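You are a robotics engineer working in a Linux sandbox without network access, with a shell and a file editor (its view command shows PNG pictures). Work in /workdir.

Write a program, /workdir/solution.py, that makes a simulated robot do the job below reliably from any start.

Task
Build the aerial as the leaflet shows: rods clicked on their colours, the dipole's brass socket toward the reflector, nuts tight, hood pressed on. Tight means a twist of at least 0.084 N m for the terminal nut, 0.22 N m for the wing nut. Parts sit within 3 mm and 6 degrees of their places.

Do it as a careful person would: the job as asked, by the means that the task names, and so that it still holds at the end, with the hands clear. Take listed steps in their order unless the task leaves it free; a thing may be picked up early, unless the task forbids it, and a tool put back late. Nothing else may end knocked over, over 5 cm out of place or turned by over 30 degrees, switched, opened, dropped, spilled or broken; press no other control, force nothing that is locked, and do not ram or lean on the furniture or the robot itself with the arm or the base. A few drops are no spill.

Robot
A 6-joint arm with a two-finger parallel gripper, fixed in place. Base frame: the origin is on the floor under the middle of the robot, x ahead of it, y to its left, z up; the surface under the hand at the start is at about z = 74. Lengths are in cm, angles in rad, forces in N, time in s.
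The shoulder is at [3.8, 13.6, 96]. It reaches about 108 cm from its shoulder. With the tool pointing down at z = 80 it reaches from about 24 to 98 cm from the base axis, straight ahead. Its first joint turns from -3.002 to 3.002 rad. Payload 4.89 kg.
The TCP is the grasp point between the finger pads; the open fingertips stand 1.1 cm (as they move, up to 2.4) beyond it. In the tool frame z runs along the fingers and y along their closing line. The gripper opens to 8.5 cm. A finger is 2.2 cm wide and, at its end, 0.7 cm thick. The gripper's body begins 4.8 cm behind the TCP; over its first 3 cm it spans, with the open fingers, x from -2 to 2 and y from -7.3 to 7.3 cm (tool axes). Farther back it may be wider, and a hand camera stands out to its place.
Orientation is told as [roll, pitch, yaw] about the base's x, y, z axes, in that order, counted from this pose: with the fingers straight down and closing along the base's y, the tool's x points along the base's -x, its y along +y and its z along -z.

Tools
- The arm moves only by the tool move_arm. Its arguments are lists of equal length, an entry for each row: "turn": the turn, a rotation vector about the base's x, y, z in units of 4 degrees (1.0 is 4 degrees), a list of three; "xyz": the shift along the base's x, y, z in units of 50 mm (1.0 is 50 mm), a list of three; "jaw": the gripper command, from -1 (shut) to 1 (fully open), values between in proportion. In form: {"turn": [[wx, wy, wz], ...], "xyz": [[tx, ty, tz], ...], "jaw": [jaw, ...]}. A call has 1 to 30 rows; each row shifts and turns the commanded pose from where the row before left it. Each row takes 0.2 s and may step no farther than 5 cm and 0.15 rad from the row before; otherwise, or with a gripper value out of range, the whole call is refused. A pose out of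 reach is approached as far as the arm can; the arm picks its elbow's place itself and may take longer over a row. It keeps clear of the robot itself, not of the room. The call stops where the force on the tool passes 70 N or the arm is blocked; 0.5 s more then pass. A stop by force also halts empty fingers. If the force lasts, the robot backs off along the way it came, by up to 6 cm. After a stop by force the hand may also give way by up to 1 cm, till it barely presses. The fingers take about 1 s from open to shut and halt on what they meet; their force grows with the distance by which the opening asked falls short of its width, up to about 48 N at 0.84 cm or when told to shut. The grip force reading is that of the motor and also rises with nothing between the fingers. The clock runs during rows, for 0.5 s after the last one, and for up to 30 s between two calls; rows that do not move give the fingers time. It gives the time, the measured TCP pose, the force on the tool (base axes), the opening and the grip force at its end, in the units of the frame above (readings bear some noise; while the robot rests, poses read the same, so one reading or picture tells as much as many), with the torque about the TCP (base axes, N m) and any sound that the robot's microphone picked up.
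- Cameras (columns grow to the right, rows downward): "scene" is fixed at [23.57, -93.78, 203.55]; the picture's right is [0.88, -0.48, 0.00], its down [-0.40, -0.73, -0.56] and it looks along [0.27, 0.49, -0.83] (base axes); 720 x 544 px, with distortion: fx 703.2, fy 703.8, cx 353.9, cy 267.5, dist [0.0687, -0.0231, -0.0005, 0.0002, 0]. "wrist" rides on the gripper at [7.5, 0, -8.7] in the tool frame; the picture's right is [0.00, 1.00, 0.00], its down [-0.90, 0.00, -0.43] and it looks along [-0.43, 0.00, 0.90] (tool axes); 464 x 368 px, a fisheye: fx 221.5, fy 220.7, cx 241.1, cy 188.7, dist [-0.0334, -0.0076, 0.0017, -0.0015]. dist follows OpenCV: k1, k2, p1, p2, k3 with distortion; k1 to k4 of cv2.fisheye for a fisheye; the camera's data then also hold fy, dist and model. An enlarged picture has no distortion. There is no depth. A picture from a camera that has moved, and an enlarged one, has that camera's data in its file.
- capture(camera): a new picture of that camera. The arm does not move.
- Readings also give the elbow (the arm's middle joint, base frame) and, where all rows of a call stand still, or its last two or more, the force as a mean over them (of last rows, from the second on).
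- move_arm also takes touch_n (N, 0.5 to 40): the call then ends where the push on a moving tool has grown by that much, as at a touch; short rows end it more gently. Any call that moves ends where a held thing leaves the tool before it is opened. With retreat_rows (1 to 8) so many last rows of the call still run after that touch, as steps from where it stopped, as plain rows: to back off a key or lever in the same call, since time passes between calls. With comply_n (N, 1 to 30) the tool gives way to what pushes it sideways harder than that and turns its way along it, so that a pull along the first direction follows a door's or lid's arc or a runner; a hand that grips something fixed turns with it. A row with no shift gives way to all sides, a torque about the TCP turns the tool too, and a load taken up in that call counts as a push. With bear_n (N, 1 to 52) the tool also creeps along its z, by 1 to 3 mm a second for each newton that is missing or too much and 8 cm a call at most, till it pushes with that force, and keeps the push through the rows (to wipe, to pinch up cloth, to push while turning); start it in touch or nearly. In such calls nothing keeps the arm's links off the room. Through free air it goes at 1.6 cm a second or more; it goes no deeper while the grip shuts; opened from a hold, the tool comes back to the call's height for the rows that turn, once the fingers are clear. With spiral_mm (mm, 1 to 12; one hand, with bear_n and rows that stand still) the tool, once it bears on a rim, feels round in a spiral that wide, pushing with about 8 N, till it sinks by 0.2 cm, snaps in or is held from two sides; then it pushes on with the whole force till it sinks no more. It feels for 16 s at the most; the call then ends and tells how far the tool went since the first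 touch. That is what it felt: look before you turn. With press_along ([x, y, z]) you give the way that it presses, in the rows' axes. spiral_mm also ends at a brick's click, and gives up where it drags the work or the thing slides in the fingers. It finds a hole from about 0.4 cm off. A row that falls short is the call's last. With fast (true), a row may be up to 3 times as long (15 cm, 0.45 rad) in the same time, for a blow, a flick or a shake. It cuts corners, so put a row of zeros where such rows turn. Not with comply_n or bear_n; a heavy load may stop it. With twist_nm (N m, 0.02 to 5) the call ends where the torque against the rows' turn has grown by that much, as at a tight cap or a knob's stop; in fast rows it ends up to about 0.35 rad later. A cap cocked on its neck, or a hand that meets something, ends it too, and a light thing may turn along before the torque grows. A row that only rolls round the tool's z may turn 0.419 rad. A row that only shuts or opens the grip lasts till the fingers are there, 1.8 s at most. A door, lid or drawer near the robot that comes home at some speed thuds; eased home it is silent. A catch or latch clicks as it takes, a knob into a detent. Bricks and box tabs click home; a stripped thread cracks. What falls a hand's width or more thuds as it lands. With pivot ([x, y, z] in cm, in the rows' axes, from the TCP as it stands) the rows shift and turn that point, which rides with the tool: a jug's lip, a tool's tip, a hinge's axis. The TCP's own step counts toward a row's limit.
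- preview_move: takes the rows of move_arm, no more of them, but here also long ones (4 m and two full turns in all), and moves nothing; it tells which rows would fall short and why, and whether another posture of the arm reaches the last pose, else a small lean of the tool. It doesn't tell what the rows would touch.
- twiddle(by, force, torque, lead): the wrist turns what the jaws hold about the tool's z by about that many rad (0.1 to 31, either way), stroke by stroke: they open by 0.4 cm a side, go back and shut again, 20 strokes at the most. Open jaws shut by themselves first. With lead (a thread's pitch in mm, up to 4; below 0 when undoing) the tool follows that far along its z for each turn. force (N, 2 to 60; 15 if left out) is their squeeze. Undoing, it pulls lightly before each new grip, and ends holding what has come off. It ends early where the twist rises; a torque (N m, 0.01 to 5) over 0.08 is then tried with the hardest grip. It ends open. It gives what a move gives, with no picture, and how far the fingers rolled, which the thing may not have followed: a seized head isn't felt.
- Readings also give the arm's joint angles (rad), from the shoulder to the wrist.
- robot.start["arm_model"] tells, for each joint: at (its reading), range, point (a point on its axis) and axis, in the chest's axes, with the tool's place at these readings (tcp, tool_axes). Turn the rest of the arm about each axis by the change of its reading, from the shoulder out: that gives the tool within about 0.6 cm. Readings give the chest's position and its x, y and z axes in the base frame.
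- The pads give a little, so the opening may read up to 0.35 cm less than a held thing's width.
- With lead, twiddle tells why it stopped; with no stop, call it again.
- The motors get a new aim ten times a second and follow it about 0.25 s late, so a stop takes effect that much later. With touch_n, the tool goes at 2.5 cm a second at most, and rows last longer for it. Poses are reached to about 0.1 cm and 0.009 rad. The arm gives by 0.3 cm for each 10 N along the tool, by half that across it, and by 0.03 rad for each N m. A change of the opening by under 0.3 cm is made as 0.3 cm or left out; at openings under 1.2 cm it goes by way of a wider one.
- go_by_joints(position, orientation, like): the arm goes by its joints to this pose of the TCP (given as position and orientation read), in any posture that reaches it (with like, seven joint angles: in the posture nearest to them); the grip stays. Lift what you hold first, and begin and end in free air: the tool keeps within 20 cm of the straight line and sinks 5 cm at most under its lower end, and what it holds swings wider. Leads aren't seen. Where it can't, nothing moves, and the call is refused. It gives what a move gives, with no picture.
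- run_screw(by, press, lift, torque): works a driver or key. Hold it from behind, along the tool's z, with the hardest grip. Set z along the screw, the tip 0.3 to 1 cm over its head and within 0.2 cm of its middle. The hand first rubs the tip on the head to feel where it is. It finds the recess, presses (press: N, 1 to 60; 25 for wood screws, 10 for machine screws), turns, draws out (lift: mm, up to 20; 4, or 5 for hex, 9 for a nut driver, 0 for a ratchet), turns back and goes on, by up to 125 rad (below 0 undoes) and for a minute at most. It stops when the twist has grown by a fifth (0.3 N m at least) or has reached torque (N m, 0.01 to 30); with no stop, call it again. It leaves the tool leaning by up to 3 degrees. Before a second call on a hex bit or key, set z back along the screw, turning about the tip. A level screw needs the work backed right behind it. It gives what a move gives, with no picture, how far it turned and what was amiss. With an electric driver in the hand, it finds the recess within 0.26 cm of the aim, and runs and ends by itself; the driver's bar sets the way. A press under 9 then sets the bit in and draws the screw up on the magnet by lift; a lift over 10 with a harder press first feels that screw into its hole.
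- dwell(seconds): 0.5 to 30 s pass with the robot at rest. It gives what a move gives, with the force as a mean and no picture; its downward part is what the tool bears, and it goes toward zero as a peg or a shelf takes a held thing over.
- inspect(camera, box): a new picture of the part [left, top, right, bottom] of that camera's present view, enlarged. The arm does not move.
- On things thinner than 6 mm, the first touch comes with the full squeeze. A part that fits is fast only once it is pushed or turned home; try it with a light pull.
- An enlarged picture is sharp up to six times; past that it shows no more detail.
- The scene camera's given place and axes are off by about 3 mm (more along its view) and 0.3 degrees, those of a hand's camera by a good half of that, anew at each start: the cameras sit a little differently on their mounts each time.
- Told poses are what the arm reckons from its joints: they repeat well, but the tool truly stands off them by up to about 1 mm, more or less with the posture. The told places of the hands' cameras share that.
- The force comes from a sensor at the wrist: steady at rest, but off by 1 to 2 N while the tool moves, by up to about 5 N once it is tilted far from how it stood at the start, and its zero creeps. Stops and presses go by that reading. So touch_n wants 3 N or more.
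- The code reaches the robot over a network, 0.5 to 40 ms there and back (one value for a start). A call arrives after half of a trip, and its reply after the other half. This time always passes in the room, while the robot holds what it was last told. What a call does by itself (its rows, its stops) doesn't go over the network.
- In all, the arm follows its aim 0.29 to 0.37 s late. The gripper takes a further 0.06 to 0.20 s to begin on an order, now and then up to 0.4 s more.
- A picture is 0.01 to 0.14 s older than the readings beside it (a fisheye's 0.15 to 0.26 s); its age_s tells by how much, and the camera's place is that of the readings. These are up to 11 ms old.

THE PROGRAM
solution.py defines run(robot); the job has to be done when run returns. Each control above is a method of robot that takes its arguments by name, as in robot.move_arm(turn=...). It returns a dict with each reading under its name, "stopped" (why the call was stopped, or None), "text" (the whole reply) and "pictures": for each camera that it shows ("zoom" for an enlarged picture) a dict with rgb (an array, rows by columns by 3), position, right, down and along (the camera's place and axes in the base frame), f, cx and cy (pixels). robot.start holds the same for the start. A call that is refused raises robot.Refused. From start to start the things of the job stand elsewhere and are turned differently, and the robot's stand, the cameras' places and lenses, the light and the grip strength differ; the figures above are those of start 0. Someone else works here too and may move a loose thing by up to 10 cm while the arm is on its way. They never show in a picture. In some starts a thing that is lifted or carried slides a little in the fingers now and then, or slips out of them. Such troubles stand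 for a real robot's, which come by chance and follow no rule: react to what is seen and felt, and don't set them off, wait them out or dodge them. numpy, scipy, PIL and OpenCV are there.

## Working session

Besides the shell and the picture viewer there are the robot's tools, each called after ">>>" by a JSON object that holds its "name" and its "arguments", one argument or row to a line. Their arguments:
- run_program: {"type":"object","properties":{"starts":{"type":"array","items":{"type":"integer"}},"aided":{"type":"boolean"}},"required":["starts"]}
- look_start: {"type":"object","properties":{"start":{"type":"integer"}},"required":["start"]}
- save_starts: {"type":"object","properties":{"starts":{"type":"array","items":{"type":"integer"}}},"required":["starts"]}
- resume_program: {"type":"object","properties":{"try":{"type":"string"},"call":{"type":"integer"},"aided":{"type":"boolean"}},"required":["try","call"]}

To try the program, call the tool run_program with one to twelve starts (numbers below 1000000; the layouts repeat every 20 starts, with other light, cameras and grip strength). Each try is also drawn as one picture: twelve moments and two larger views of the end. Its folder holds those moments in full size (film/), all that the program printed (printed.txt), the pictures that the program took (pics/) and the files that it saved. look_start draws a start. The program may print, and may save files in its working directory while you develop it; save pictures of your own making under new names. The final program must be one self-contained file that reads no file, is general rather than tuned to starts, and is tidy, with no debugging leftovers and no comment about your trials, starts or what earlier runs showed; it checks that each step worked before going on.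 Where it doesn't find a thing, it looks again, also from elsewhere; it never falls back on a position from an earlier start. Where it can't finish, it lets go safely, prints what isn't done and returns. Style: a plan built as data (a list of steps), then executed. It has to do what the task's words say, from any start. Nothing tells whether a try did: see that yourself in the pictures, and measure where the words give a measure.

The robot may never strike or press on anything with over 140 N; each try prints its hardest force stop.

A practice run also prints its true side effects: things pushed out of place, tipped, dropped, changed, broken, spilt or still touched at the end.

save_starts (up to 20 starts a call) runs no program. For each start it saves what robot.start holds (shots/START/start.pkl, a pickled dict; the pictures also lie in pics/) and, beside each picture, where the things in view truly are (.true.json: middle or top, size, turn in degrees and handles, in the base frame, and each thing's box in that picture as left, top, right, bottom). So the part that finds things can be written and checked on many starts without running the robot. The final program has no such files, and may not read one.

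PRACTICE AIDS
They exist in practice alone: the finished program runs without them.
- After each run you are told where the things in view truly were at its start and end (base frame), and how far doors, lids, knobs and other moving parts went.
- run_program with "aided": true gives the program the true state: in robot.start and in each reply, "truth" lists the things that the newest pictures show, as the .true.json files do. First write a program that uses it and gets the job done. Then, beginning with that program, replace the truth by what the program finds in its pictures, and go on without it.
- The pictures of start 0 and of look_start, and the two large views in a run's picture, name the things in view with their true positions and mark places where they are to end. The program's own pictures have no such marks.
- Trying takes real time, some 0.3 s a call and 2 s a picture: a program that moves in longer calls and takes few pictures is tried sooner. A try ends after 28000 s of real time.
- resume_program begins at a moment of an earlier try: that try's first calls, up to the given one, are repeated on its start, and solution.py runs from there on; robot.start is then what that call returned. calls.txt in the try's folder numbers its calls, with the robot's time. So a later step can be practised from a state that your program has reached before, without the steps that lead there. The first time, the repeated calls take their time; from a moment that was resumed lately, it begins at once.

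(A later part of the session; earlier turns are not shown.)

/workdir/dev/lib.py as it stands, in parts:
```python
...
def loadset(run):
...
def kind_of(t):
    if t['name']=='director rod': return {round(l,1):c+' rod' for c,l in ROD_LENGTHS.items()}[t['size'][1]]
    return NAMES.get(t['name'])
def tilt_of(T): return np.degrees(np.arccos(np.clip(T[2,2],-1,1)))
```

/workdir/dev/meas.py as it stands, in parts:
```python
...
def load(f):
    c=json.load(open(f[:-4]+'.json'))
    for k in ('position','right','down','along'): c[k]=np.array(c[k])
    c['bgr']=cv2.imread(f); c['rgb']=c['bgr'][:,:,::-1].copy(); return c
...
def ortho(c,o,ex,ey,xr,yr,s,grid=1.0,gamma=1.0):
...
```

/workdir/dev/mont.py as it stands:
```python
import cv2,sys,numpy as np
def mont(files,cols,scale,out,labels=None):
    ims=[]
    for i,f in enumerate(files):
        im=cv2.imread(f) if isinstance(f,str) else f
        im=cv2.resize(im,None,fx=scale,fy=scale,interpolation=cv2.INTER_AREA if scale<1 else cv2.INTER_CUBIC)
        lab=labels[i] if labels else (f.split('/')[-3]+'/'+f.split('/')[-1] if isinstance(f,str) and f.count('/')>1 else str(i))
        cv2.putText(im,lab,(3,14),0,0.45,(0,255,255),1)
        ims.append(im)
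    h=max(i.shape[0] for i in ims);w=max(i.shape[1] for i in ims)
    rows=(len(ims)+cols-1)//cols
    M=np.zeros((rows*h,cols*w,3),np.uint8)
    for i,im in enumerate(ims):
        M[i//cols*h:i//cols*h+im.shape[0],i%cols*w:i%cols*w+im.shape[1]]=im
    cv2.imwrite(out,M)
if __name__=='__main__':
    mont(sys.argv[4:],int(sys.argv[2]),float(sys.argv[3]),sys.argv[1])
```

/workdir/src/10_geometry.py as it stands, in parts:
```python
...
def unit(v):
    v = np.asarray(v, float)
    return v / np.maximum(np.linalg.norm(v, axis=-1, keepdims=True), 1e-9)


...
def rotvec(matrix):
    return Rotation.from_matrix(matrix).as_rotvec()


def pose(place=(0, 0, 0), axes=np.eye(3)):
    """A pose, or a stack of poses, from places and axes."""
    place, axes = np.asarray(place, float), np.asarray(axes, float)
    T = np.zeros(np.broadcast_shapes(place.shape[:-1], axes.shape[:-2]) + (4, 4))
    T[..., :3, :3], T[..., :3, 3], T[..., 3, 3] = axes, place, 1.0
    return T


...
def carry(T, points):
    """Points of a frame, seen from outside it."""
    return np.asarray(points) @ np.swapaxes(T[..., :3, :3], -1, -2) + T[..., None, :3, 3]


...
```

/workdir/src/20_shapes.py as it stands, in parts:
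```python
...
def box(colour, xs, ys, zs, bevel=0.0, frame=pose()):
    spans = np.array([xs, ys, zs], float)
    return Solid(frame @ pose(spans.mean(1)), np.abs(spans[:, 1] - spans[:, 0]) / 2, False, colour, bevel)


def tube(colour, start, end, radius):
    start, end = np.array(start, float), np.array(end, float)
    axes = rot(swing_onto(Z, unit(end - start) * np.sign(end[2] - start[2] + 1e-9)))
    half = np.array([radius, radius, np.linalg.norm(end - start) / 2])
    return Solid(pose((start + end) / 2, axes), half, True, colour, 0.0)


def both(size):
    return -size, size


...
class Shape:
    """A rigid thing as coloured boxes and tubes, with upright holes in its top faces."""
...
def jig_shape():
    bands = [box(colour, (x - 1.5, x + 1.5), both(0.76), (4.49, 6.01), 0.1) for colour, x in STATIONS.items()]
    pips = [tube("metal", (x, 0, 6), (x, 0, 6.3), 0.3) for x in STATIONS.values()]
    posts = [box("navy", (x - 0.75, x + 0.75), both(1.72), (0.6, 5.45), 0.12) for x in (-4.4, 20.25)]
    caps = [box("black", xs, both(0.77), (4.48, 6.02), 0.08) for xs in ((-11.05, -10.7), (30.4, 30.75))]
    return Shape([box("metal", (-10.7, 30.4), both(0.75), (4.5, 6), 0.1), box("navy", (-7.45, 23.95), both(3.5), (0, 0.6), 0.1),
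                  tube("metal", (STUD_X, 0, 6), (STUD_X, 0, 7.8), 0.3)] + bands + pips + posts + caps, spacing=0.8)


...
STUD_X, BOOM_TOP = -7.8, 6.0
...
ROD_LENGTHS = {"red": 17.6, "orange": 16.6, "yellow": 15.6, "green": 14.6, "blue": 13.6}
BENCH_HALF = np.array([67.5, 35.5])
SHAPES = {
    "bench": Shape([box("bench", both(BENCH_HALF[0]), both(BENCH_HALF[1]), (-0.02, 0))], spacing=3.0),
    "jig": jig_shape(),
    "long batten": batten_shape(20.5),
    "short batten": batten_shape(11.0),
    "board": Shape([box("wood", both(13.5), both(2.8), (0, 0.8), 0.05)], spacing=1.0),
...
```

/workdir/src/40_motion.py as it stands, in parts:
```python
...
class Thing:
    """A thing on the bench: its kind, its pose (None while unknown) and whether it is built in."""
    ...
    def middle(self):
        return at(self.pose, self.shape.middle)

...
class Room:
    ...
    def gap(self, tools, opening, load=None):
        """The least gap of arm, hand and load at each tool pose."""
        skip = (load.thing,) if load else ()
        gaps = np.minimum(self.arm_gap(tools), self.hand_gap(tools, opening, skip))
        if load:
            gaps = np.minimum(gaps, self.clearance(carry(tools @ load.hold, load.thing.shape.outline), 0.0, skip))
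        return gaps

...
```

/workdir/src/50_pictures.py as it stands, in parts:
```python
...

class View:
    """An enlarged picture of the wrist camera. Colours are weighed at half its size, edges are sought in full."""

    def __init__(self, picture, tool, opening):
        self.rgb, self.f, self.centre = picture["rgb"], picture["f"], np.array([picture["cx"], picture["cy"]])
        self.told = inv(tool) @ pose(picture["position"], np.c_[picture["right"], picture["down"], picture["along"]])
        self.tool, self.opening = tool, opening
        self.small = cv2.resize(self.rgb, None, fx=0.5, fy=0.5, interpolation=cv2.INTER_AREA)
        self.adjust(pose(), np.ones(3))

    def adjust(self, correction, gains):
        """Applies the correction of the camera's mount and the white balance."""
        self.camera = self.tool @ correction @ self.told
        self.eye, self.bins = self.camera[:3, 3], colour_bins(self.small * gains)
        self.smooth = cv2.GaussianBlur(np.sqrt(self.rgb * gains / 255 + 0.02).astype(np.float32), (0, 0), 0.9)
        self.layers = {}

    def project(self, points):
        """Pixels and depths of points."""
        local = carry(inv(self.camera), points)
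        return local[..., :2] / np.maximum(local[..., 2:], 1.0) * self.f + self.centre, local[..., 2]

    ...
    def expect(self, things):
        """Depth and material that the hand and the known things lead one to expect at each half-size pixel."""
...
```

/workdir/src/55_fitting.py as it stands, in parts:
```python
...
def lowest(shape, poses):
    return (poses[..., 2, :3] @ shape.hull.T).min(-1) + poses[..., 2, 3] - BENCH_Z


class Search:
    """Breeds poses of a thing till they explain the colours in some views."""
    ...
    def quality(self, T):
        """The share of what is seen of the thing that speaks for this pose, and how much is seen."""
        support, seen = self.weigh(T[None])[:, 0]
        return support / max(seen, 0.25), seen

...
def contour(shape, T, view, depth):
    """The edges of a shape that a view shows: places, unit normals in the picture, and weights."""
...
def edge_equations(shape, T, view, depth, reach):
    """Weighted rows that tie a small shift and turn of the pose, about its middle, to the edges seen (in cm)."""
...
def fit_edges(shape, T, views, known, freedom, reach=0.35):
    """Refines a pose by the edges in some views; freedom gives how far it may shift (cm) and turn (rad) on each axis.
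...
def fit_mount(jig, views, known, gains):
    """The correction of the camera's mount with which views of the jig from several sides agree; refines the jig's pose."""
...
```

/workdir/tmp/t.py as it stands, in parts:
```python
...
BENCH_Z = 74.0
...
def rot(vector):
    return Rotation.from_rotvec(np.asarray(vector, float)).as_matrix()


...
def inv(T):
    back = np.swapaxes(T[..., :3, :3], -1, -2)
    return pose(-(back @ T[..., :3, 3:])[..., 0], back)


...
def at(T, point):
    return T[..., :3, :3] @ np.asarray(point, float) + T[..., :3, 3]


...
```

```bash
cd /workdir; cat > src/60_eyes.py <<'EOF'
# ---------------------------------------------------------------- looking

PLAN_AXIS = np.arange(-170.0, 171.0)
PLAN = np.stack([*np.meshgrid(PLAN_AXIS, PLAN_AXIS), np.full((len(PLAN_AXIS),) * 2, BENCH_Z)], -1)


def camera_of(picture):
    return pose(picture["position"], np.c_[picture["right"], picture["down"], picture["along"]])


def greenish(rgb):
    shades = np.log(rgb + 4.0)
    over_red, over_blue = shades[..., 1] - shades[..., 0], shades[..., 1] - shades[..., 2]
    return (over_red > 0.2) & (over_red < 0.75) & (over_blue > -0.03) & (over_red + 2 * over_blue > 0.38) & (rgb[..., 1] > 35)


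def green_plan(picture):
    """A picture as a plan of the bench's level: 1 where it shows green, below 0 where it doesn't, 0 outside it."""
    local = carry(inv(camera_of(picture)), PLAN)
    flat = local[..., :2] / np.maximum(local[..., 2:], 1e-3)
    square = np.minimum(np.square(flat).sum(-1, keepdims=True), 1.5)
    stretch = 1 + np.polyval([*picture.get("dist", (0, 0))[1::-1], 0], square)
    pixels = np.clip(flat * stretch * picture["f"] + [picture["cx"], picture["cy"]], -9, 9999)
    green = greenish(cv2.GaussianBlur(picture["rgb"], (0, 0), 1.2)).astype(np.float32)
    return cv2.remap(1.4 * green - 0.4, pixels.astype(np.float32), None, cv2.INTER_LINEAR)


def bench_in(pictures):
    """The bench's pose, with y pointing away from the robot; None if too little of it shows."""
    plans = np.array([green_plan(picture) for picture in pictures])
    plan = np.where(plans.max(0) > 0, plans.max(0), plans.min(0))
    best, found = 0.4, None
    for axes in rot(np.radians(np.arange(-180.0, 0))[:, None] * Z):
        places = PLAN @ axes.T
        askew = cv2.remap(plan, (places[..., :2] - PLAN_AXIS[0]).astype(np.float32), None, cv2.INTER_LINEAR)
        cover = cv2.blur(askew, tuple(int(n) for n in 2 * BENCH_HALF), borderType=cv2.BORDER_CONSTANT)
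        if cover.max() > best:
            best, found = cover.max(), pose(places.reshape(-1, 3)[cover.argmax()], axes)
    if found is not None and inv(found)[1, 3] > 0:
        found = found @ pose(axes=rot(np.pi * Z))
    return found
EOF
python3 - <<'EOF'
s=open('src/50_pictures.py').read()
s=s.replace('''        self.rgb, self.f, self.centre = picture["rgb"], picture["f"], np.array([picture["cx"], picture["cy"]])
        self.told = inv(tool) @ pose(picture["position"], np.c_[picture["right"], picture["down"], picture["along"]])
        self.tool, self.opening = tool, opening
''','''        self.picture, self.tool, self.opening = picture, tool, opening
        self.rgb, self.f, self.centre = picture["rgb"], picture["f"], np.array([picture["cx"], picture["cy"]])
        self.told = inv(tool) @ camera_of(picture)
''')
cam='''def camera_of(picture):
    return pose(picture["position"], np.c_[picture["right"], picture["down"], picture["along"]])


'''
s=s.replace('class View:',cam+'class View:')
open('src/50_pictures.py','w').write(s)
s=open('src/60_eyes.py').read().replace(cam,''); open('src/60_eyes.py','w').write(s)
EOF
cat >> dev/lib.py <<'EOF'
ORDER=['jig','leaflet','board','long batten','short batten','dipole']+[c+' rod' for c in ROD_LENGTHS]+['reflector','hood','balun','nut','nut','wing nut']
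def surveyed(run,quiet=True):
    d=loadset(run); V=[v for v in d['views'] if v.tag=='survey']; n=int(run.split('start')[1])%20
    B=Thing('bench'); B.pose=bench_in([pickle.load(open(f'/workdir/shots/{n}/start.pkl','rb'))['pictures']['scene']]+[v.picture for v in V])
    dice=np.random.default_rng(0); known=[B]
    allowed=lambda P:(BENCH_HALF-np.abs(carry(inv(B.pose),P)[...,:2])).min(-1)>0
    for k in ORDER:
        t0=time.time(); th=Thing(k); S=Search(th,V,known,dice); T=S.run(allowed)
        if T is None: print(k,'none'); continue
        th.pose=T; q=S.quality(T); known.append(th)
        tr=sorted([t for t in d['truth'] if kind_of(t)==k],key=lambda t:np.linalg.norm(t['centre']-th.middle())); th.truth=tr[0] if tr else None
        bad=tr and (np.linalg.norm(th.middle()-tr[0]['centre'])>.7+(k=='leaflet') or abs(tilt_of(T)-tr[0]['tilt'])>15)
        if bad or not quiet: print('%-13s q %.2f seen %.1f tilt %3.0f lift %.1f t %.1f'%(k,*q,tilt_of(T),lowest(th.shape,T),time.time()-t0),(th.middle()-tr[0]['centre']).round(1) if tr else th.middle().round(1),tr[0]['tilt'] if tr else '')
    d['known']=known; return d
EOF
cat > dev/t3.py <<'EOF'
exec(open('/workdir/dev/lib.py').read())
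for run in sys.argv[1:]:
    print(run); d=surveyed(run); known=d['known']; jig=known[1]
    JV=[v for v in d['views'] if v.tag!='survey' and v.tag[0]=='wide' and len(contour(jig.shape,jig.pose,v,v.expect([])[0].ravel())[0])>150]
    C=fit_mount(jig,JV,[k for k in known if k is not jig],d['gains']); e=JV[0].told[:3,3]
    print(len(JV),'mount',(at(C,e)-e).round(3),np.degrees(rotvec(C[:3,:3])).round(2),'jig z',jig.pose[2,3].round(3),tilt_of(jig.pose).round(2))
    pickle.dump(dict(C=C,known=[(k.kind,k.pose,getattr(k,'truth',None)) for k in known]),open(run+'/fit.pkl','wb'))
EOF
python3 dev/t3.py runs/018_start5 runs/018_start14 runs/019_start21 > tmp/a.txt & python3 dev/t3.py runs/019_start23 runs/019_start27; wait; cat tmp/a.txt
```

```text
runs/019_start23
dipole        q 0.68 seen 2.3 tilt 177 lift 0.0 t 2.0 [-0.3 -0.2  0.1] 0
nut           q 0.62 seen 3.6 tilt 121 lift 0.2 t 0.6 [-0.5 -0.1  0.6] 90
nut           q 0.87 seen 1.9 tilt 124 lift 0.0 t 0.5 [-0.4 -0.1  0.4] 90
wing nut      q 0.83 seen 1.6 tilt 145 lift 3.0 t 0.6 [-14.5  60.7   3.5] 90
runs/018_start5
leaflet       q 0.53 seen 1.2 tilt   0 lift 0.0 t 1.1 [-1.   1.7  0. ] 0
dipole        q 0.53 seen 3.7 tilt 178 lift 0.0 t 2.5 [-0.   0.4 -0.1] 5
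wing nut      q 0.81 seen 3.2 tilt 125 lift 0.0 t 0.4 [-3.7 19.4 -0. ] 90
15 mount [ 0.049 -0.07  -0.223] [ 0.05 -0.01 -0.19] jig z 73.975 0.02
runs/018_start14
red rod       q 0.19 seen 2.0 tilt 168 lift 0.6 t 0.5 [ 0.1  0.2 -0.5] 0
green rod     q 0.11 seen 2.6 tilt  90 lift 0.0 t 0.4 [-0.2 35.2  0. ] 90
hood          q 0.55 seen 1.9 tilt 180 lift 0.0 t 0.3 [ 0.4  0.  -0.5] 13
nut           q 0.54 seen 4.0 tilt  29 lift 0.6 t 0.3 [-0.1  0.   0.4] 90
nut           q 0.60 seen 2.3 tilt  98 lift 0.2 t 0.3 [-24.7  38.5  -0.2] 90
wing nut      q 0.70 seen 3.9 tilt  50 lift 0.0 t 0.4 [ 4.  19.4  0.4] 90
16 mount [ 0.052 -0.079  0.05 ] [ 0.06  0.04 -0.14] jig z 74.006 0.01
runs/019_start21
dipole        q 0.59 seen 2.6 tilt 179 lift 0.0 t 0.6 [-0.3 -0.3  0.1] 0
hood          q 0.48 seen 3.2 tilt  87 lift 0.0 t 0.4 [-0.  -0.1  0.3] 12
nut           q 0.36 seen 3.3 tilt   7 lift 0.1 t 0.3 [-0.3 -0.   0.5] 90
wing nut      q 0.82 seen 2.6 tilt 135 lift 0.0 t 0.5 [-41.1  31.7   0. ] 90
12 mount [-0.032  0.057 -0.087] [-0.15 -0.09  0.05] jig z 73.988 0.02Traceback (most recent call last):
  File "/workdir/dev/t3.py", line 5, in <module>
    C=fit_mount(jig,JV,[k for k in known if k is not jig],d['gains']); e=JV[0].told[:3,3]
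  File "<string>", line 951, in fit_mount
IndexError: list index out of range
```

```bash
cd /workdir; cat >> dev/lib.py <<'EOF'
def fitted(run):
    d=loadset(run); f=pickle.load(open(run+'/fit.pkl','rb')); d['known']=[]; d['C']=f['C']
    for k,T,tr in f['known']:
        th=Thing(k); th.pose=T; th.truth=tr; d['known'].append(th)
    for v in d['views']: v.adjust(f['C'],d['gains'])
    return d
def asmeas(v): return dict(position=v.eye,right=v.camera[:3,0],down=v.camera[:3,1],along=v.camera[:3,2],f=v.f,cx=v.centre[0],cy=v.centre[1],bgr=v.rgb[...,::-1].copy())
def closeups(d,name,which='tight',k=0):
    i=[i for i,t in enumerate(d['parts']) if kind_of(t)==name][k]
    return [v for v in d['views'] if v.tag==(which,i)],d['parts'][i]
EOF
cat > dev/t4.py <<'EOF'
exec(open('/workdir/dev/lib.py').read())
ims=[]
for run in ('runs/018_start14','runs/019_start21'):
    d=fitted(run); J=d['known'][1].pose
    def sc(v,P):
        p,z=v.project(P[None]); return (min(p.min(),464-p.max())>60)*v.f/z[0]*unit(v.eye-P)[2]**2*(at(inv(J),v.eye)[1]*np.sign(at(inv(J),P)[1])>0)
    for x in (-4,8,20):
        P=at(J,(x,-2.3,.6)); v=max(d['views'],key=lambda v:sc(v,P))
        ims.append(meas.ortho(asmeas(v),at(J,(0,0,.6)),J[:3,0],J[:3,1],(x-6,x+6),(-4.5,4.5),40,gamma=.6))
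mont(ims,3,1,'tmp/m1.png')
EOF
python3 dev/t4.py
```

```text
(no output)
```

View /workdir/tmp/m1.png

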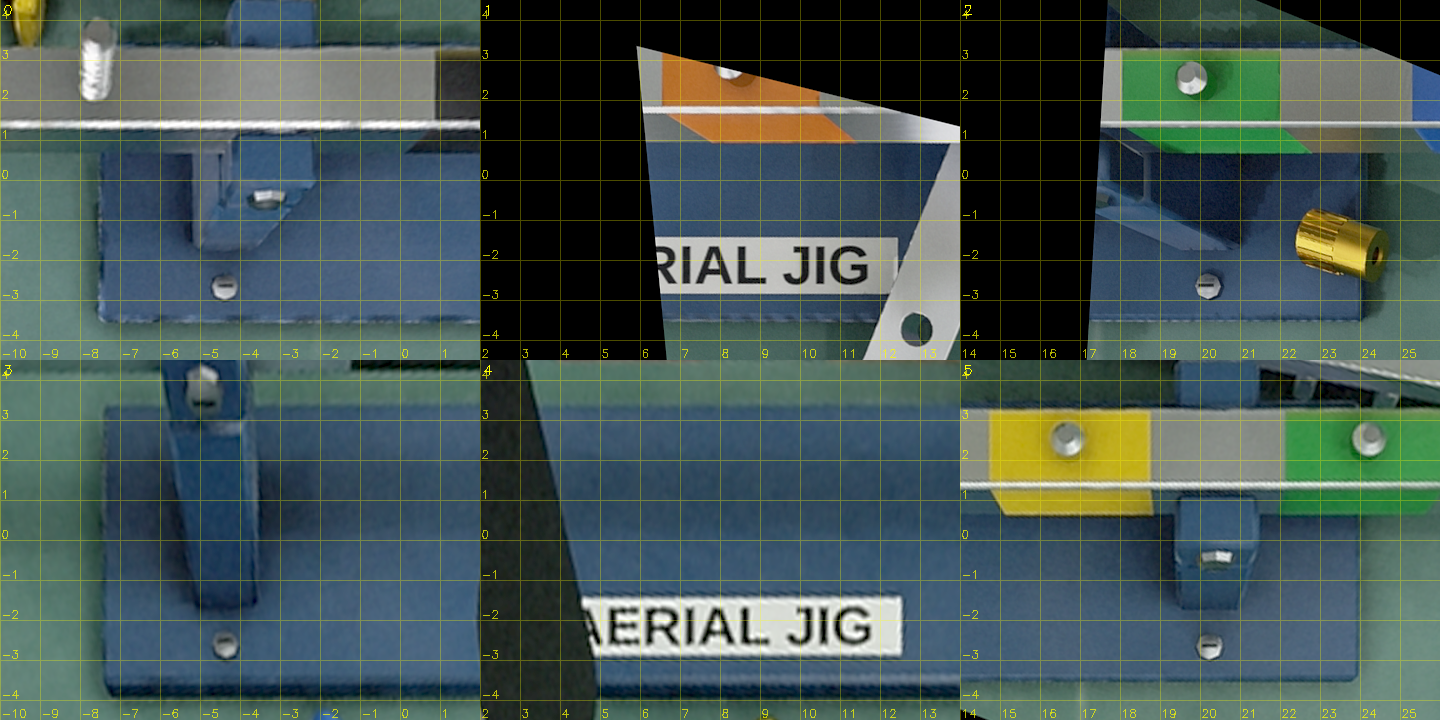

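```bash
cd /workdir; python3 - <<'EOF'
s=open('src/20_shapes.py').read()
s=s.replace('''    return Shape([box("metal", (-10.7, 30.4), both(0.75), (4.5, 6), 0.1), box("navy", (-7.45, 23.95), both(3.5), (0, 0.6), 0.1),
                  tube("metal", (STUD_X, 0, 6), (STUD_X, 0, 7.8), 0.3)] + bands + pips + posts + caps, spacing=0.8)''',
'''    screws = [tube("metal", (x, y, 0.6), (x, y, 0.75), 0.3) for x in (-4.4, 20.25) for y in both(2.7)]
    return Shape([box("navy", (-7.45, 23.95), both(3.5), (0, 0.6), 0.1), box("metal", (-10.7, 30.4), both(0.75), (4.5, 6), 0.1),
                  box("metal", (3.5, 12.5), (-2.85, -1.45), (0.6, 0.61)), tube("metal", (STUD_X, 0, 6), (STUD_X, 0, 7.8), 0.3)]
                 + bands + pips + posts + caps + screws, spacing=0.8)''')
open('src/20_shapes.py','w').write(s)
EOF
cat > dev/t3.py <<'EOF'
exec(open('/workdir/dev/lib.py').read())
for run in sys.argv[1:]:
    print(run); d=surveyed(run); known=d['known']; jig=known[1]
    JV=[v for v in d['views'] if v.tag!='survey' and v.tag[0]=='wide' and len(contour(jig.shape,jig.pose,v,v.expect([])[0].ravel())[0])>150]
    C=fit_mount(jig,JV,[k for k in known if k is not jig],d['gains']); e=JV[0].told[:3,3]
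    print(len(JV),'mount',(at(C,e)-e).round(3),np.degrees(rotvec(C[:3,:3])).round(2),'jig z',jig.pose[2,3].round(3),tilt_of(jig.pose).round(2))
    pickle.dump(dict(C=C,known=[(k.kind,k.pose,getattr(k,'truth',None)) for k in known]),open(run+'/fit.pkl','wb'))
EOF
cat > dev/t5.py <<'EOF'
# close-up search + edge fit for each part, constrained to the true tilt; saves poses
exec(open('/workdir/dev/lib.py').read())
for run in sys.argv[1:]:
    d=fitted(run); dice=np.random.default_rng(0); out=[]
    fixed=[k for k in d['known'] if k.kind in FLAT+('bench',)]
    for i,t in enumerate(d['parts']):
        k=kind_of(t)
        V=[v for v in d['views'] if v.tag!='survey' and v.tag[1]==i]
        if not k or k in FLAT or len(V)<6: continue
        th=Thing(k); oth=fixed+[x for x in d['known'] if x not in fixed and x.truth and np.linalg.norm(x.middle()-x.truth['centre'])<1 and x.truth['centre']!=t['centre']]
        S=Search(th,V,oth,dice); sc=S.score
        S.score=lambda P,n=None:sc(P,n)-.1*np.maximum(np.abs(np.degrees(np.arccos(P[:,2,2].clip(-1,1)))-t['tilt'])-12,0)
        T=S.run(lambda P:np.linalg.norm((P-t['centre'])[:,:2],axis=-1)<4)
        if T is None: continue
        T2,sh=fit_edges(th.shape,T,V,oth,[.3]*3+[.15]*3); th.pose=T2
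        print('%-11s q %.2f share %.2f tilt %3.0f/%3.0f lift %.2f moved %.2f %.1f'%(k,S.quality(T2)[0],sh,tilt_of(T2),t['tilt'],lowest(th.shape,T2),gap(T,T2)[0],np.degrees(gap(T,T2)[1])),(th.middle()-t['centre']).round(2))
        out.append((i,k,T2))
    pickle.dump(out,open(run+'/close.pkl','wb'))
EOF
(python3 dev/t3.py runs/018_start5 runs/018_start14 runs/019_start21; python3 dev/t5.py runs/018_start5 runs/018_start14 runs/019_start21) > tmp/a.txt & (python3 dev/t3.py runs/019_start23 ; python3 dev/t5.py runs/019_start23) >tmp/b.txt; wait; grep share tmp/a.txt tmp/b.txt -h | sort
```

```text
balun       q 0.47 share 0.51 tilt   0/  0 lift -0.16 moved 0.16 2.5 [-0.01  0.02 -0.08]
balun       q 0.55 share 0.56 tilt   0/  0 lift -0.08 moved 0.11 0.9 [-0.08  0.   -0.01]
balun       q 0.56 share 0.53 tilt   0/  0 lift -0.05 moved 0.13 0.5 [-0.15  0.08  0.02]
balun       q 0.68 share 0.53 tilt   1/  0 lift -0.07 moved 0.09 1.3 [-0.15  0.09  0.01]
blue rod    q 0.43 share 0.58 tilt  89/ 90 lift 0.10 moved 0.04 1.1 [-0.19 -0.09  0.12]
blue rod    q 0.55 share 0.51 tilt  87/ 90 lift -0.05 moved 0.03 4.4 [-0.13  0.08  0.05]
blue rod    q 0.57 share 0.54 tilt  88/ 90 lift -0.00 moved 0.10 3.3 [-0.13 -0.    0.06]
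blue rod    q 0.59 share 0.57 tilt  89/ 90 lift -0.01 moved 0.12 0.4 [-0.3  -0.01  0.03]
dipole      q 0.68 share 0.49 tilt   5/  5 lift -0.07 moved 0.11 3.0 [-0.11  0.12 -0.11]
dipole      q 0.69 share 0.39 tilt  49/ 49 lift -0.02 moved 0.17 1.9 [-0.69  0.09  0.81]
dipole      q 0.72 share 0.45 tilt   1/  0 lift -0.04 moved 0.09 0.6 [-0.11  0.11  0.02]
dipole      q 0.75 share 0.47 tilt   1/  0 lift -0.05 moved 0.10 0.5 [-0.22  0.12  0.01]
green rod   q 0.50 share 0.47 tilt  90/ 90 lift -0.03 moved 0.06 0.5 [-0.17 -0.14 -0.  ]
green rod   q 0.50 share 0.54 tilt  86/ 90 lift -0.09 moved 0.25 6.7 [-0.3  -0.03  0.01]
green rod   q 0.60 share 0.47 tilt  88/ 90 lift -0.01 moved 0.08 3.4 [-0.12  0.02  0.03]
green rod   q 0.68 share 0.48 tilt  89/ 90 lift 0.02 moved 0.09 2.1 [-0.17 -0.09  0.07]
hood        q 0.21 share 0.67 tilt  11/ 12 lift -0.09 moved 0.52 11.3 [-0.13  0.05 -0.15]
hood        q 0.48 share 0.59 tilt   0/  0 lift -0.07 moved 0.25 2.4 [-0.08  0.13 -0.01]
hood        q 0.52 share 0.70 tilt  12/ 13 lift -0.04 moved 0.43 8.4 [-0.11  0.02 -0.07]
hood        q 0.69 share 0.64 tilt   0/  0 lift 0.76 moved 0.09 6.6 [-0.09  0.17  0.02]
nut         q 0.33 share 0.59 tilt  92/ 90 lift 0.02 moved 0.16 7.5 [-0.07  0.08  0.07]
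nut         q 0.38 share 0.51 tilt  86/ 90 lift 0.06 moved 0.09 0.6 [-0.11 -0.01  0.13]
nut         q 0.38 share 0.61 tilt  90/ 90 lift -0.01 moved 0.03 12.6 [-0.25  0.09  0.02]
nut         q 0.40 share 0.58 tilt  90/ 90 lift -0.02 moved 0.33 11.7 [-0.1   0.12  0.03]
nut         q 0.44 share 0.59 tilt  90/ 90 lift 0.03 moved 0.10 2.8 [-0.11 -0.03  0.06]
nut         q 0.45 share 0.65 tilt  89/ 90 lift -0.02 moved 0.08 10.9 [-0.09  0.11  0.01]
nut         q 0.46 share 0.59 tilt  90/ 90 lift -0.02 moved 0.10 6.5 [-0.19  0.06  0.02]
nut         q 0.48 share 0.63 tilt  89/ 90 lift 0.61 moved 0.11 4.5 [-0.13 -0.04  0.06]
orange rod  q 0.46 share 0.52 tilt  89/ 90 lift 0.02 moved 0.04 0.7 [-0.29  0.01  0.04]
orange rod  q 0.59 share 0.49 tilt  89/ 90 lift 0.00 moved 0.07 2.8 [-0.07 -0.09  0.04]
orange rod  q 0.59 share 0.56 tilt  89/ 90 lift -0.04 moved 0.04 1.3 [-0.07 -0.05  0.02]
orange rod  q 0.70 share 0.52 tilt  88/ 90 lift 0.02 moved 0.05 1.8 [-0.16  0.01  0.06]
red rod     q 0.56 share 0.59 tilt  88/ 90 lift -0.02 moved 0.10 3.7 [-0.07  0.1   0.03]
red rod     q 0.64 share 0.61 tilt  89/ 90 lift -0.04 moved 0.32 11.5 [-0.26  0.08  0.01]
red rod     q 0.71 share 0.53 tilt   0/  0 lift 1.25 moved 0.06 0.5 [-0.14 -0.12  0.06]
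red rod     q 0.74 share 0.56 tilt  88/ 90 lift 0.02 moved 0.04 0.6 [-0.12  0.09  0.07]
reflector   q 0.73 share 0.63 tilt   1/  0 lift 0.56 moved 0.49 0.8 [-0.75 -0.21 -0.02]
reflector   q 0.87 share 0.77 tilt   1/  0 lift -0.01 moved 0.22 0.8 [-0.08  0.04  0.01]
reflector   q 0.88 share 0.77 tilt   8/  8 lift 0.02 moved 0.14 0.8 [-0.09 -0.01 -0.01]
reflector   q 0.91 share 0.67 tilt   0/  0 lift -0.06 moved 0.25 0.8 [-0.16  0.11 -0.05]
wing nut    q -0.08 share 0.19 tilt  90/ 90 lift -0.19 moved 0.20 7.5 [-0.67  0.69  0.94]
wing nut    q 0.42 share 0.60 tilt  92/ 90 lift -0.08 moved 0.08 2.6 [-0.02  0.06 -0.11]
wing nut    q 0.63 share 0.62 tilt  90/ 90 lift -0.01 moved 0.06 1.2 [-0.1   0.11 -0.04]
wing nut    q 0.74 share 0.58 tilt  90/ 90 lift -0.06 moved 0.06 2.2 [-0.06 -0.02 -0.09]
yellow rod  q 0.36 share 0.47 tilt  90/ 90 lift 0.62 moved 0.05 4.7 [-0.3   0.04  0.03]
yellow rod  q 0.48 share 0.51 tilt  87/ 90 lift -0.05 moved 0.06 4.6 [-0.11 -0.03  0.02]
yellow rod  q 0.51 share 0.55 tilt  89/ 90 lift 0.05 moved 0.06 2.1 [-0.15  0.07  0.09]
yellow rod  q 0.68 share 0.52 tilt  89/ 90 lift -0.01 moved 0.14 0.8 [-0.12  0.08  0.01]
```

```bash
cd /workdir; cat > dev/t6.py <<'EOF'
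# per-face offsets of each shape from all close-ups
exec(open('/workdir/dev/lib.py').read())
from scipy.spatial import cKDTree
runs=[r for r in sorted(glob.glob('runs/*')) if os.path.exists(r+'/close.pkl')]
data=[(fitted(r),pickle.load(open(r+'/close.pkl','rb'))) for r in runs]
def solve(kinds,inst):
    sh=SHAPES[kinds[0]]; ns=len(sh.solids)+1; n=ns*6; N=np.zeros((n,n)); b=np.zeros(n); W=np.zeros(n)
    for k,T,V,known in inst:
        sh=SHAPES[k]; T,share=fit_edges(sh,T,V,known,[.3]*3+[.15]*3,.2)
        if share<.3: continue
        tree=cKDTree(sh.edges[:,:3]); A=[];r=[];w=[]
        for v in V:
            dep=cv2.erode(v.expect(known)[0],np.ones((3,3))).ravel()
            P,pl,off,tr,_=edge_equations(sh,T,v,dep,.14)
            if not len(P): continue
            L=carry(inv(T),P); dd,ii=tree.query(L,k=4); j=ii[np.arange(len(L)),np.abs(dd-sh.edges[ii,12]).argmin(1)]
            F=np.zeros((len(P),n)); pll=pl@T[:3,:3]
            for m,(e,s) in enumerate(zip(sh.edges[j],sh.edge_solid[j])):
                if s<0: c=min(sh.holes,key=lambda h:np.linalg.norm(h.centre-L[m])).centre; F[m,n-6]=pll[m]@unit(L[m]-c); F[m,n-5]=pll[m,1]*np.sign(c[1]); F[m,n-4]=pll[m,2]; continue
                so=sh.solids[s]; R=so.frame[:3,:3]; pn=pll[m]@R; q=at(inv(so.frame),L[m])
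                if so.round:
                    F[m,s*6:s*6+2]=pn[:2]; F[m,s*6+2]=pn[:2]@unit(q[:2])
                    if e[12]==0: F[m,s*6+4+(q[2]>0)]=pn[2]
                else:
                    for nn in (e[6:9]@R,e[9:12]@R):
                        a=np.abs(nn).argmax(); F[m,s*6+2*a+(nn[a]>0)]=pn[a]
            A.append(np.c_[pl,np.cross(P-at(T,sh.middle),pl),F]); r.append(off); w.append(tr)
        A,r,w=map(np.concatenate,(A,r,w)); H=A.T*w@A; g=A.T*w@r; H[:6,:6]+=np.eye(6)*1e-3
        K=H[6:,:6]@np.linalg.inv(H[:6,:6]); N+=H[6:,6:]-K@H[:6,6:]; b+=g[6:]-K@g[:6]; W+=np.diag(H)[6:]
    x=np.linalg.solve(N+np.diag(.05*W+.5),b); sh=SHAPES[kinds[0]]; print('==',kinds[0],len(inst))
    for s in range(ns):
        if W[s*6:s*6+6].max()<8: continue
        so=sh.solids[s] if s<ns-1 else None
        print('  ',('hole r,y,z' if so is None else '%s %s c%s h%s'%('T' if so.round else 'B',so.colour,so.frame[:3,3].round(2).tolist(),so.half.round(2).tolist())).replace(' ',''),' '.join('%+.2f'%a if ww>4 else '  .  ' for a,ww in zip(x[s*6:s*6+6],W[s*6:s*6+6])))
for g in sys.argv[1:]:
    kinds=[c+' rod' for c in ROD_LENGTHS] if g=='rod' else [g]; inst=[]
    for d,cl in data:
        fixed=[k for k in d['known'] if k.kind in FLAT+('bench',)]
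        if g in FLAT:
            for th in fixed:
                if th.kind==g: inst.append((g,th.pose,[v for v in d['views'] if (v.tag!='survey' or g=='leaflet') and len(contour(th.shape,th.pose,v,v.expect([])[0].ravel())[0])>60],[k for k in d['known'] if k is not th]))
        inst+=[(k,T,[v for v in d['views'] if v.tag!='survey' and v.tag[1]==i],fixed) for i,k,T in cl if k in kinds]
    solve(kinds,[i for i in inst if i[2]])
EOF
python3 dev/t6.py rod dipole balun nut 'wing nut' hood reflector 'long batten' board > tmp/a.txt & python3 dev/t6.py jig | grep -v 'Tmetal.*0.3,0.3,0.0'; wait; cat tmp/a.txt
```

```text
Shell command timed out.
Tool interaction exceeded 880.0 seconds.
```

```bash

```

```text
(no output)
```

```bash
cd /workdir; pkill -f dev/t6.py; cat tmp/a.txt; free -m | head -2; sed -i '1i import os; os.environ["OMP_NUM_THREADS"]=os.environ["OPENBLAS_NUM_THREADS"]="1"' dev/lib.py; time timeout 200 python3 dev/t6.py rod dipole balun
```

```text
               total        used        free      shared  buff/cache   available
Mem:            3984         260        3825          13          44        3724
== red rod 20
   Bredc[0.0,0.0,0.9]h[1.0,1.26,0.9] +0.01 -0.03 -0.01 +0.00 +0.00 +0.00
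   Bredc[0.0,-1.02,-0.6]h[1.0,0.24,0.6] +0.01 -0.01 -0.01 +0.01 +0.00 -0.01
   Bredc[0.0,1.02,-0.6]h[1.0,0.24,0.6] +0.01 -0.01 -0.00 +0.02 +0.00 -0.00
   Tmetalc[0.0,-4.78,1.2]h[0.3,0.3,3.53] +0.01 -0.00 +0.01   .   +0.01 +0.00
   Tredc[0.0,-8.55,1.2]h[0.36,0.36,0.25] +0.00 -0.00 +0.01   .   +0.00 +0.03
   Tmetalc[0.0,4.78,1.2]h[0.3,0.3,3.53] +0.00 -0.00 +0.01   .   +0.01 -0.00
   Tredc[0.0,8.55,1.2]h[0.36,0.36,0.25] -0.01 +0.01 +0.01   .   -0.00 +0.03
== dipole 4
   Bblackc[0.0,0.0,0.8]h[2.1,3.7,0.8] +0.01 -0.00 +0.01 -0.01 +0.00 +0.01
   Bblackc[0.0,0.0,1.7]h[1.87,3.47,0.3] +0.01 -0.01 +0.01 -0.01   .   +0.01
   Tbrassc[-2.6,0.0,1.0]h[0.45,0.45,0.5] -0.02 +0.00 +0.01   .   -0.01 -0.00
   Bblackc[0.0,-1.02,-0.6]h[1.5,0.24,0.6] -0.03   .   +0.03 -0.02 +0.02   .  
   Tmetalc[1.5,-6.38,0.9]h[0.3,0.3,2.68] -0.01 +0.02 -0.00   .   +0.00   .  
   Tmetalc[-1.5,-6.38,0.9]h[0.3,0.3,2.68] -0.01 +0.00 +0.00   .     .   +0.00
   Tmetalc[1.5,6.38,0.9]h[0.3,0.3,2.68] +0.00 +0.02 +0.00   .   -0.02   .  
   Tmetalc[-1.5,6.38,0.9]h[0.3,0.3,2.68] -0.00 -0.00 +0.00   .     .   +0.01
   Tmetalc[0.0,-2.1,2.55]h[0.2,0.2,0.55] +0.01 +0.00 -0.01   .   +0.10 -0.07
   Tmetalc[0.0,2.1,2.55]h[0.2,0.2,0.55] +0.01 +0.01 -0.01   .   +0.09 -0.08
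== balun 4
   Bcircuitc[0.0,0.0,0.08]h[1.2,2.9,0.08] +0.01 -0.00 +0.01 -0.02 -0.02 +0.01
   Bcorec[0.0,0.0,0.73]h[0.9,0.65,0.57] +0.01 -0.00 +0.00 +0.00 -0.03 -0.00
   holer,y,z +0.00 +0.00 +0.01   .     .     .  
real	0m16.156s
user	0m13.796s
sys	0m1.370s
```

```bash
cd /workdir; sed -i "s/>60\],\[k for k in d\['known'\] if k is not th\]/>60][::3],[k for k in d['known'] if k is not th]/" dev/t6.py; time timeout 250 python3 dev/t6.py nut 'wing nut' hood reflector 'long batten' board jig | grep -v 'Tmetal.*0.3,0.3,0.0'
```

```text
== nut 8
   Tbrassc[0.0,0.0,0.85]h[0.64,0.64,0.85] +0.00 -0.00 +0.00   .   +0.00 +0.00
   holer,y,z +0.00   .   -0.01   .     .     .  
== wing nut 4
   Tmetalc[0.0,0.0,0.4]h[0.69,0.69,0.4] -0.00 +0.01 -0.01   .   +0.00 +0.01
   Bmetalc[-1.13,0.0,0.96]h[0.57,0.18,0.6] +0.00 -0.01 +0.01 -0.02 -0.01 -0.01
   Bmetalc[1.13,0.0,0.96]h[0.57,0.18,0.6] +0.00 -0.01 +0.01 -0.05 -0.01 +0.00
   holer,y,z +0.01   .   +0.01   .     .     .  
== hood 4
   Bgreyc[0.0,0.0,1.45]h[2.1,3.7,1.45] -0.00 +0.00 -0.00 +0.00 +0.00 -0.00
== reflector 4
   Bmetalc[0.0,0.0,0.4]h[0.9,12.0,0.4] +0.00 -0.00 -0.00   .   -0.00 -0.00
   Bmetalc[0.0,-1.02,-0.6]h[0.9,0.24,0.6] +0.00 +0.01   .     .     .     .  
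   Bmetalc[0.0,1.02,-0.6]h[0.9,0.24,0.6] -0.00 -0.01   .     .     .     .  
   holer,y,z -0.01   .   +0.01   .     .     .  
== long batten 4
   Bwoodc[0.0,0.0,0.4]h[10.25,3.0,0.4] +0.03 -0.02 -0.00 +0.00 -0.01 +0.01
   Bwoodc[0.0,0.0,1.6]h[10.25,0.72,0.8]   .   -0.01 +0.02 -0.02 -0.02 +0.02
== board 4
   Bwoodc[0.0,0.0,0.4]h[13.5,2.8,0.4] +0.03 -0.02 +0.02 -0.02 -0.04 +0.02
== jig 4
   Bnavyc[8.25,0.0,0.3]h[15.7,3.5,0.3] -0.00 +0.00 +0.00 -0.02 -0.03 -0.02
   Bmetalc[9.85,0.0,5.25]h[20.55,0.75,0.75] -0.03   .   +0.01 +0.00   .   -0.01
   Bmetalc[8.0,-2.15,0.6]h[4.5,0.7,0.01] -0.00 +0.00 -0.02 +0.00   .   +0.01
   Tmetalc[-7.8,0.0,6.9]h[0.3,0.3,0.9] -0.00 +0.02 -0.01   .     .     .  
   Tmetalc[0.0,0.0,6.15]h[0.3,0.3,0.15] +0.01 +0.03 -0.01   .     .   +0.01
   Tmetalc[6.5,0.0,6.15]h[0.3,0.3,0.15] -0.00 +0.02 -0.01   .   +0.00 +0.03
   Tmetalc[12.0,0.0,6.15]h[0.3,0.3,0.15] -0.00 +0.02 -0.02   .     .   +0.02
   Tmetalc[17.5,0.0,6.15]h[0.3,0.3,0.15] -0.00 +0.01 -0.01   .     .     .  
   Tmetalc[23.0,0.0,6.15]h[0.3,0.3,0.15] -0.00 +0.01 -0.01   .   -0.01 +0.01
   Tmetalc[28.5,0.0,6.15]h[0.3,0.3,0.15] -0.01 +0.00 -0.02   .     .     .  
   Bnavyc[20.25,0.0,3.02]h[0.75,1.72,2.43] -0.02 +0.06 -0.02 +0.01 -0.00   .  
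real	0m16.983s
user	0m15.541s
sys	0m1.226s
```

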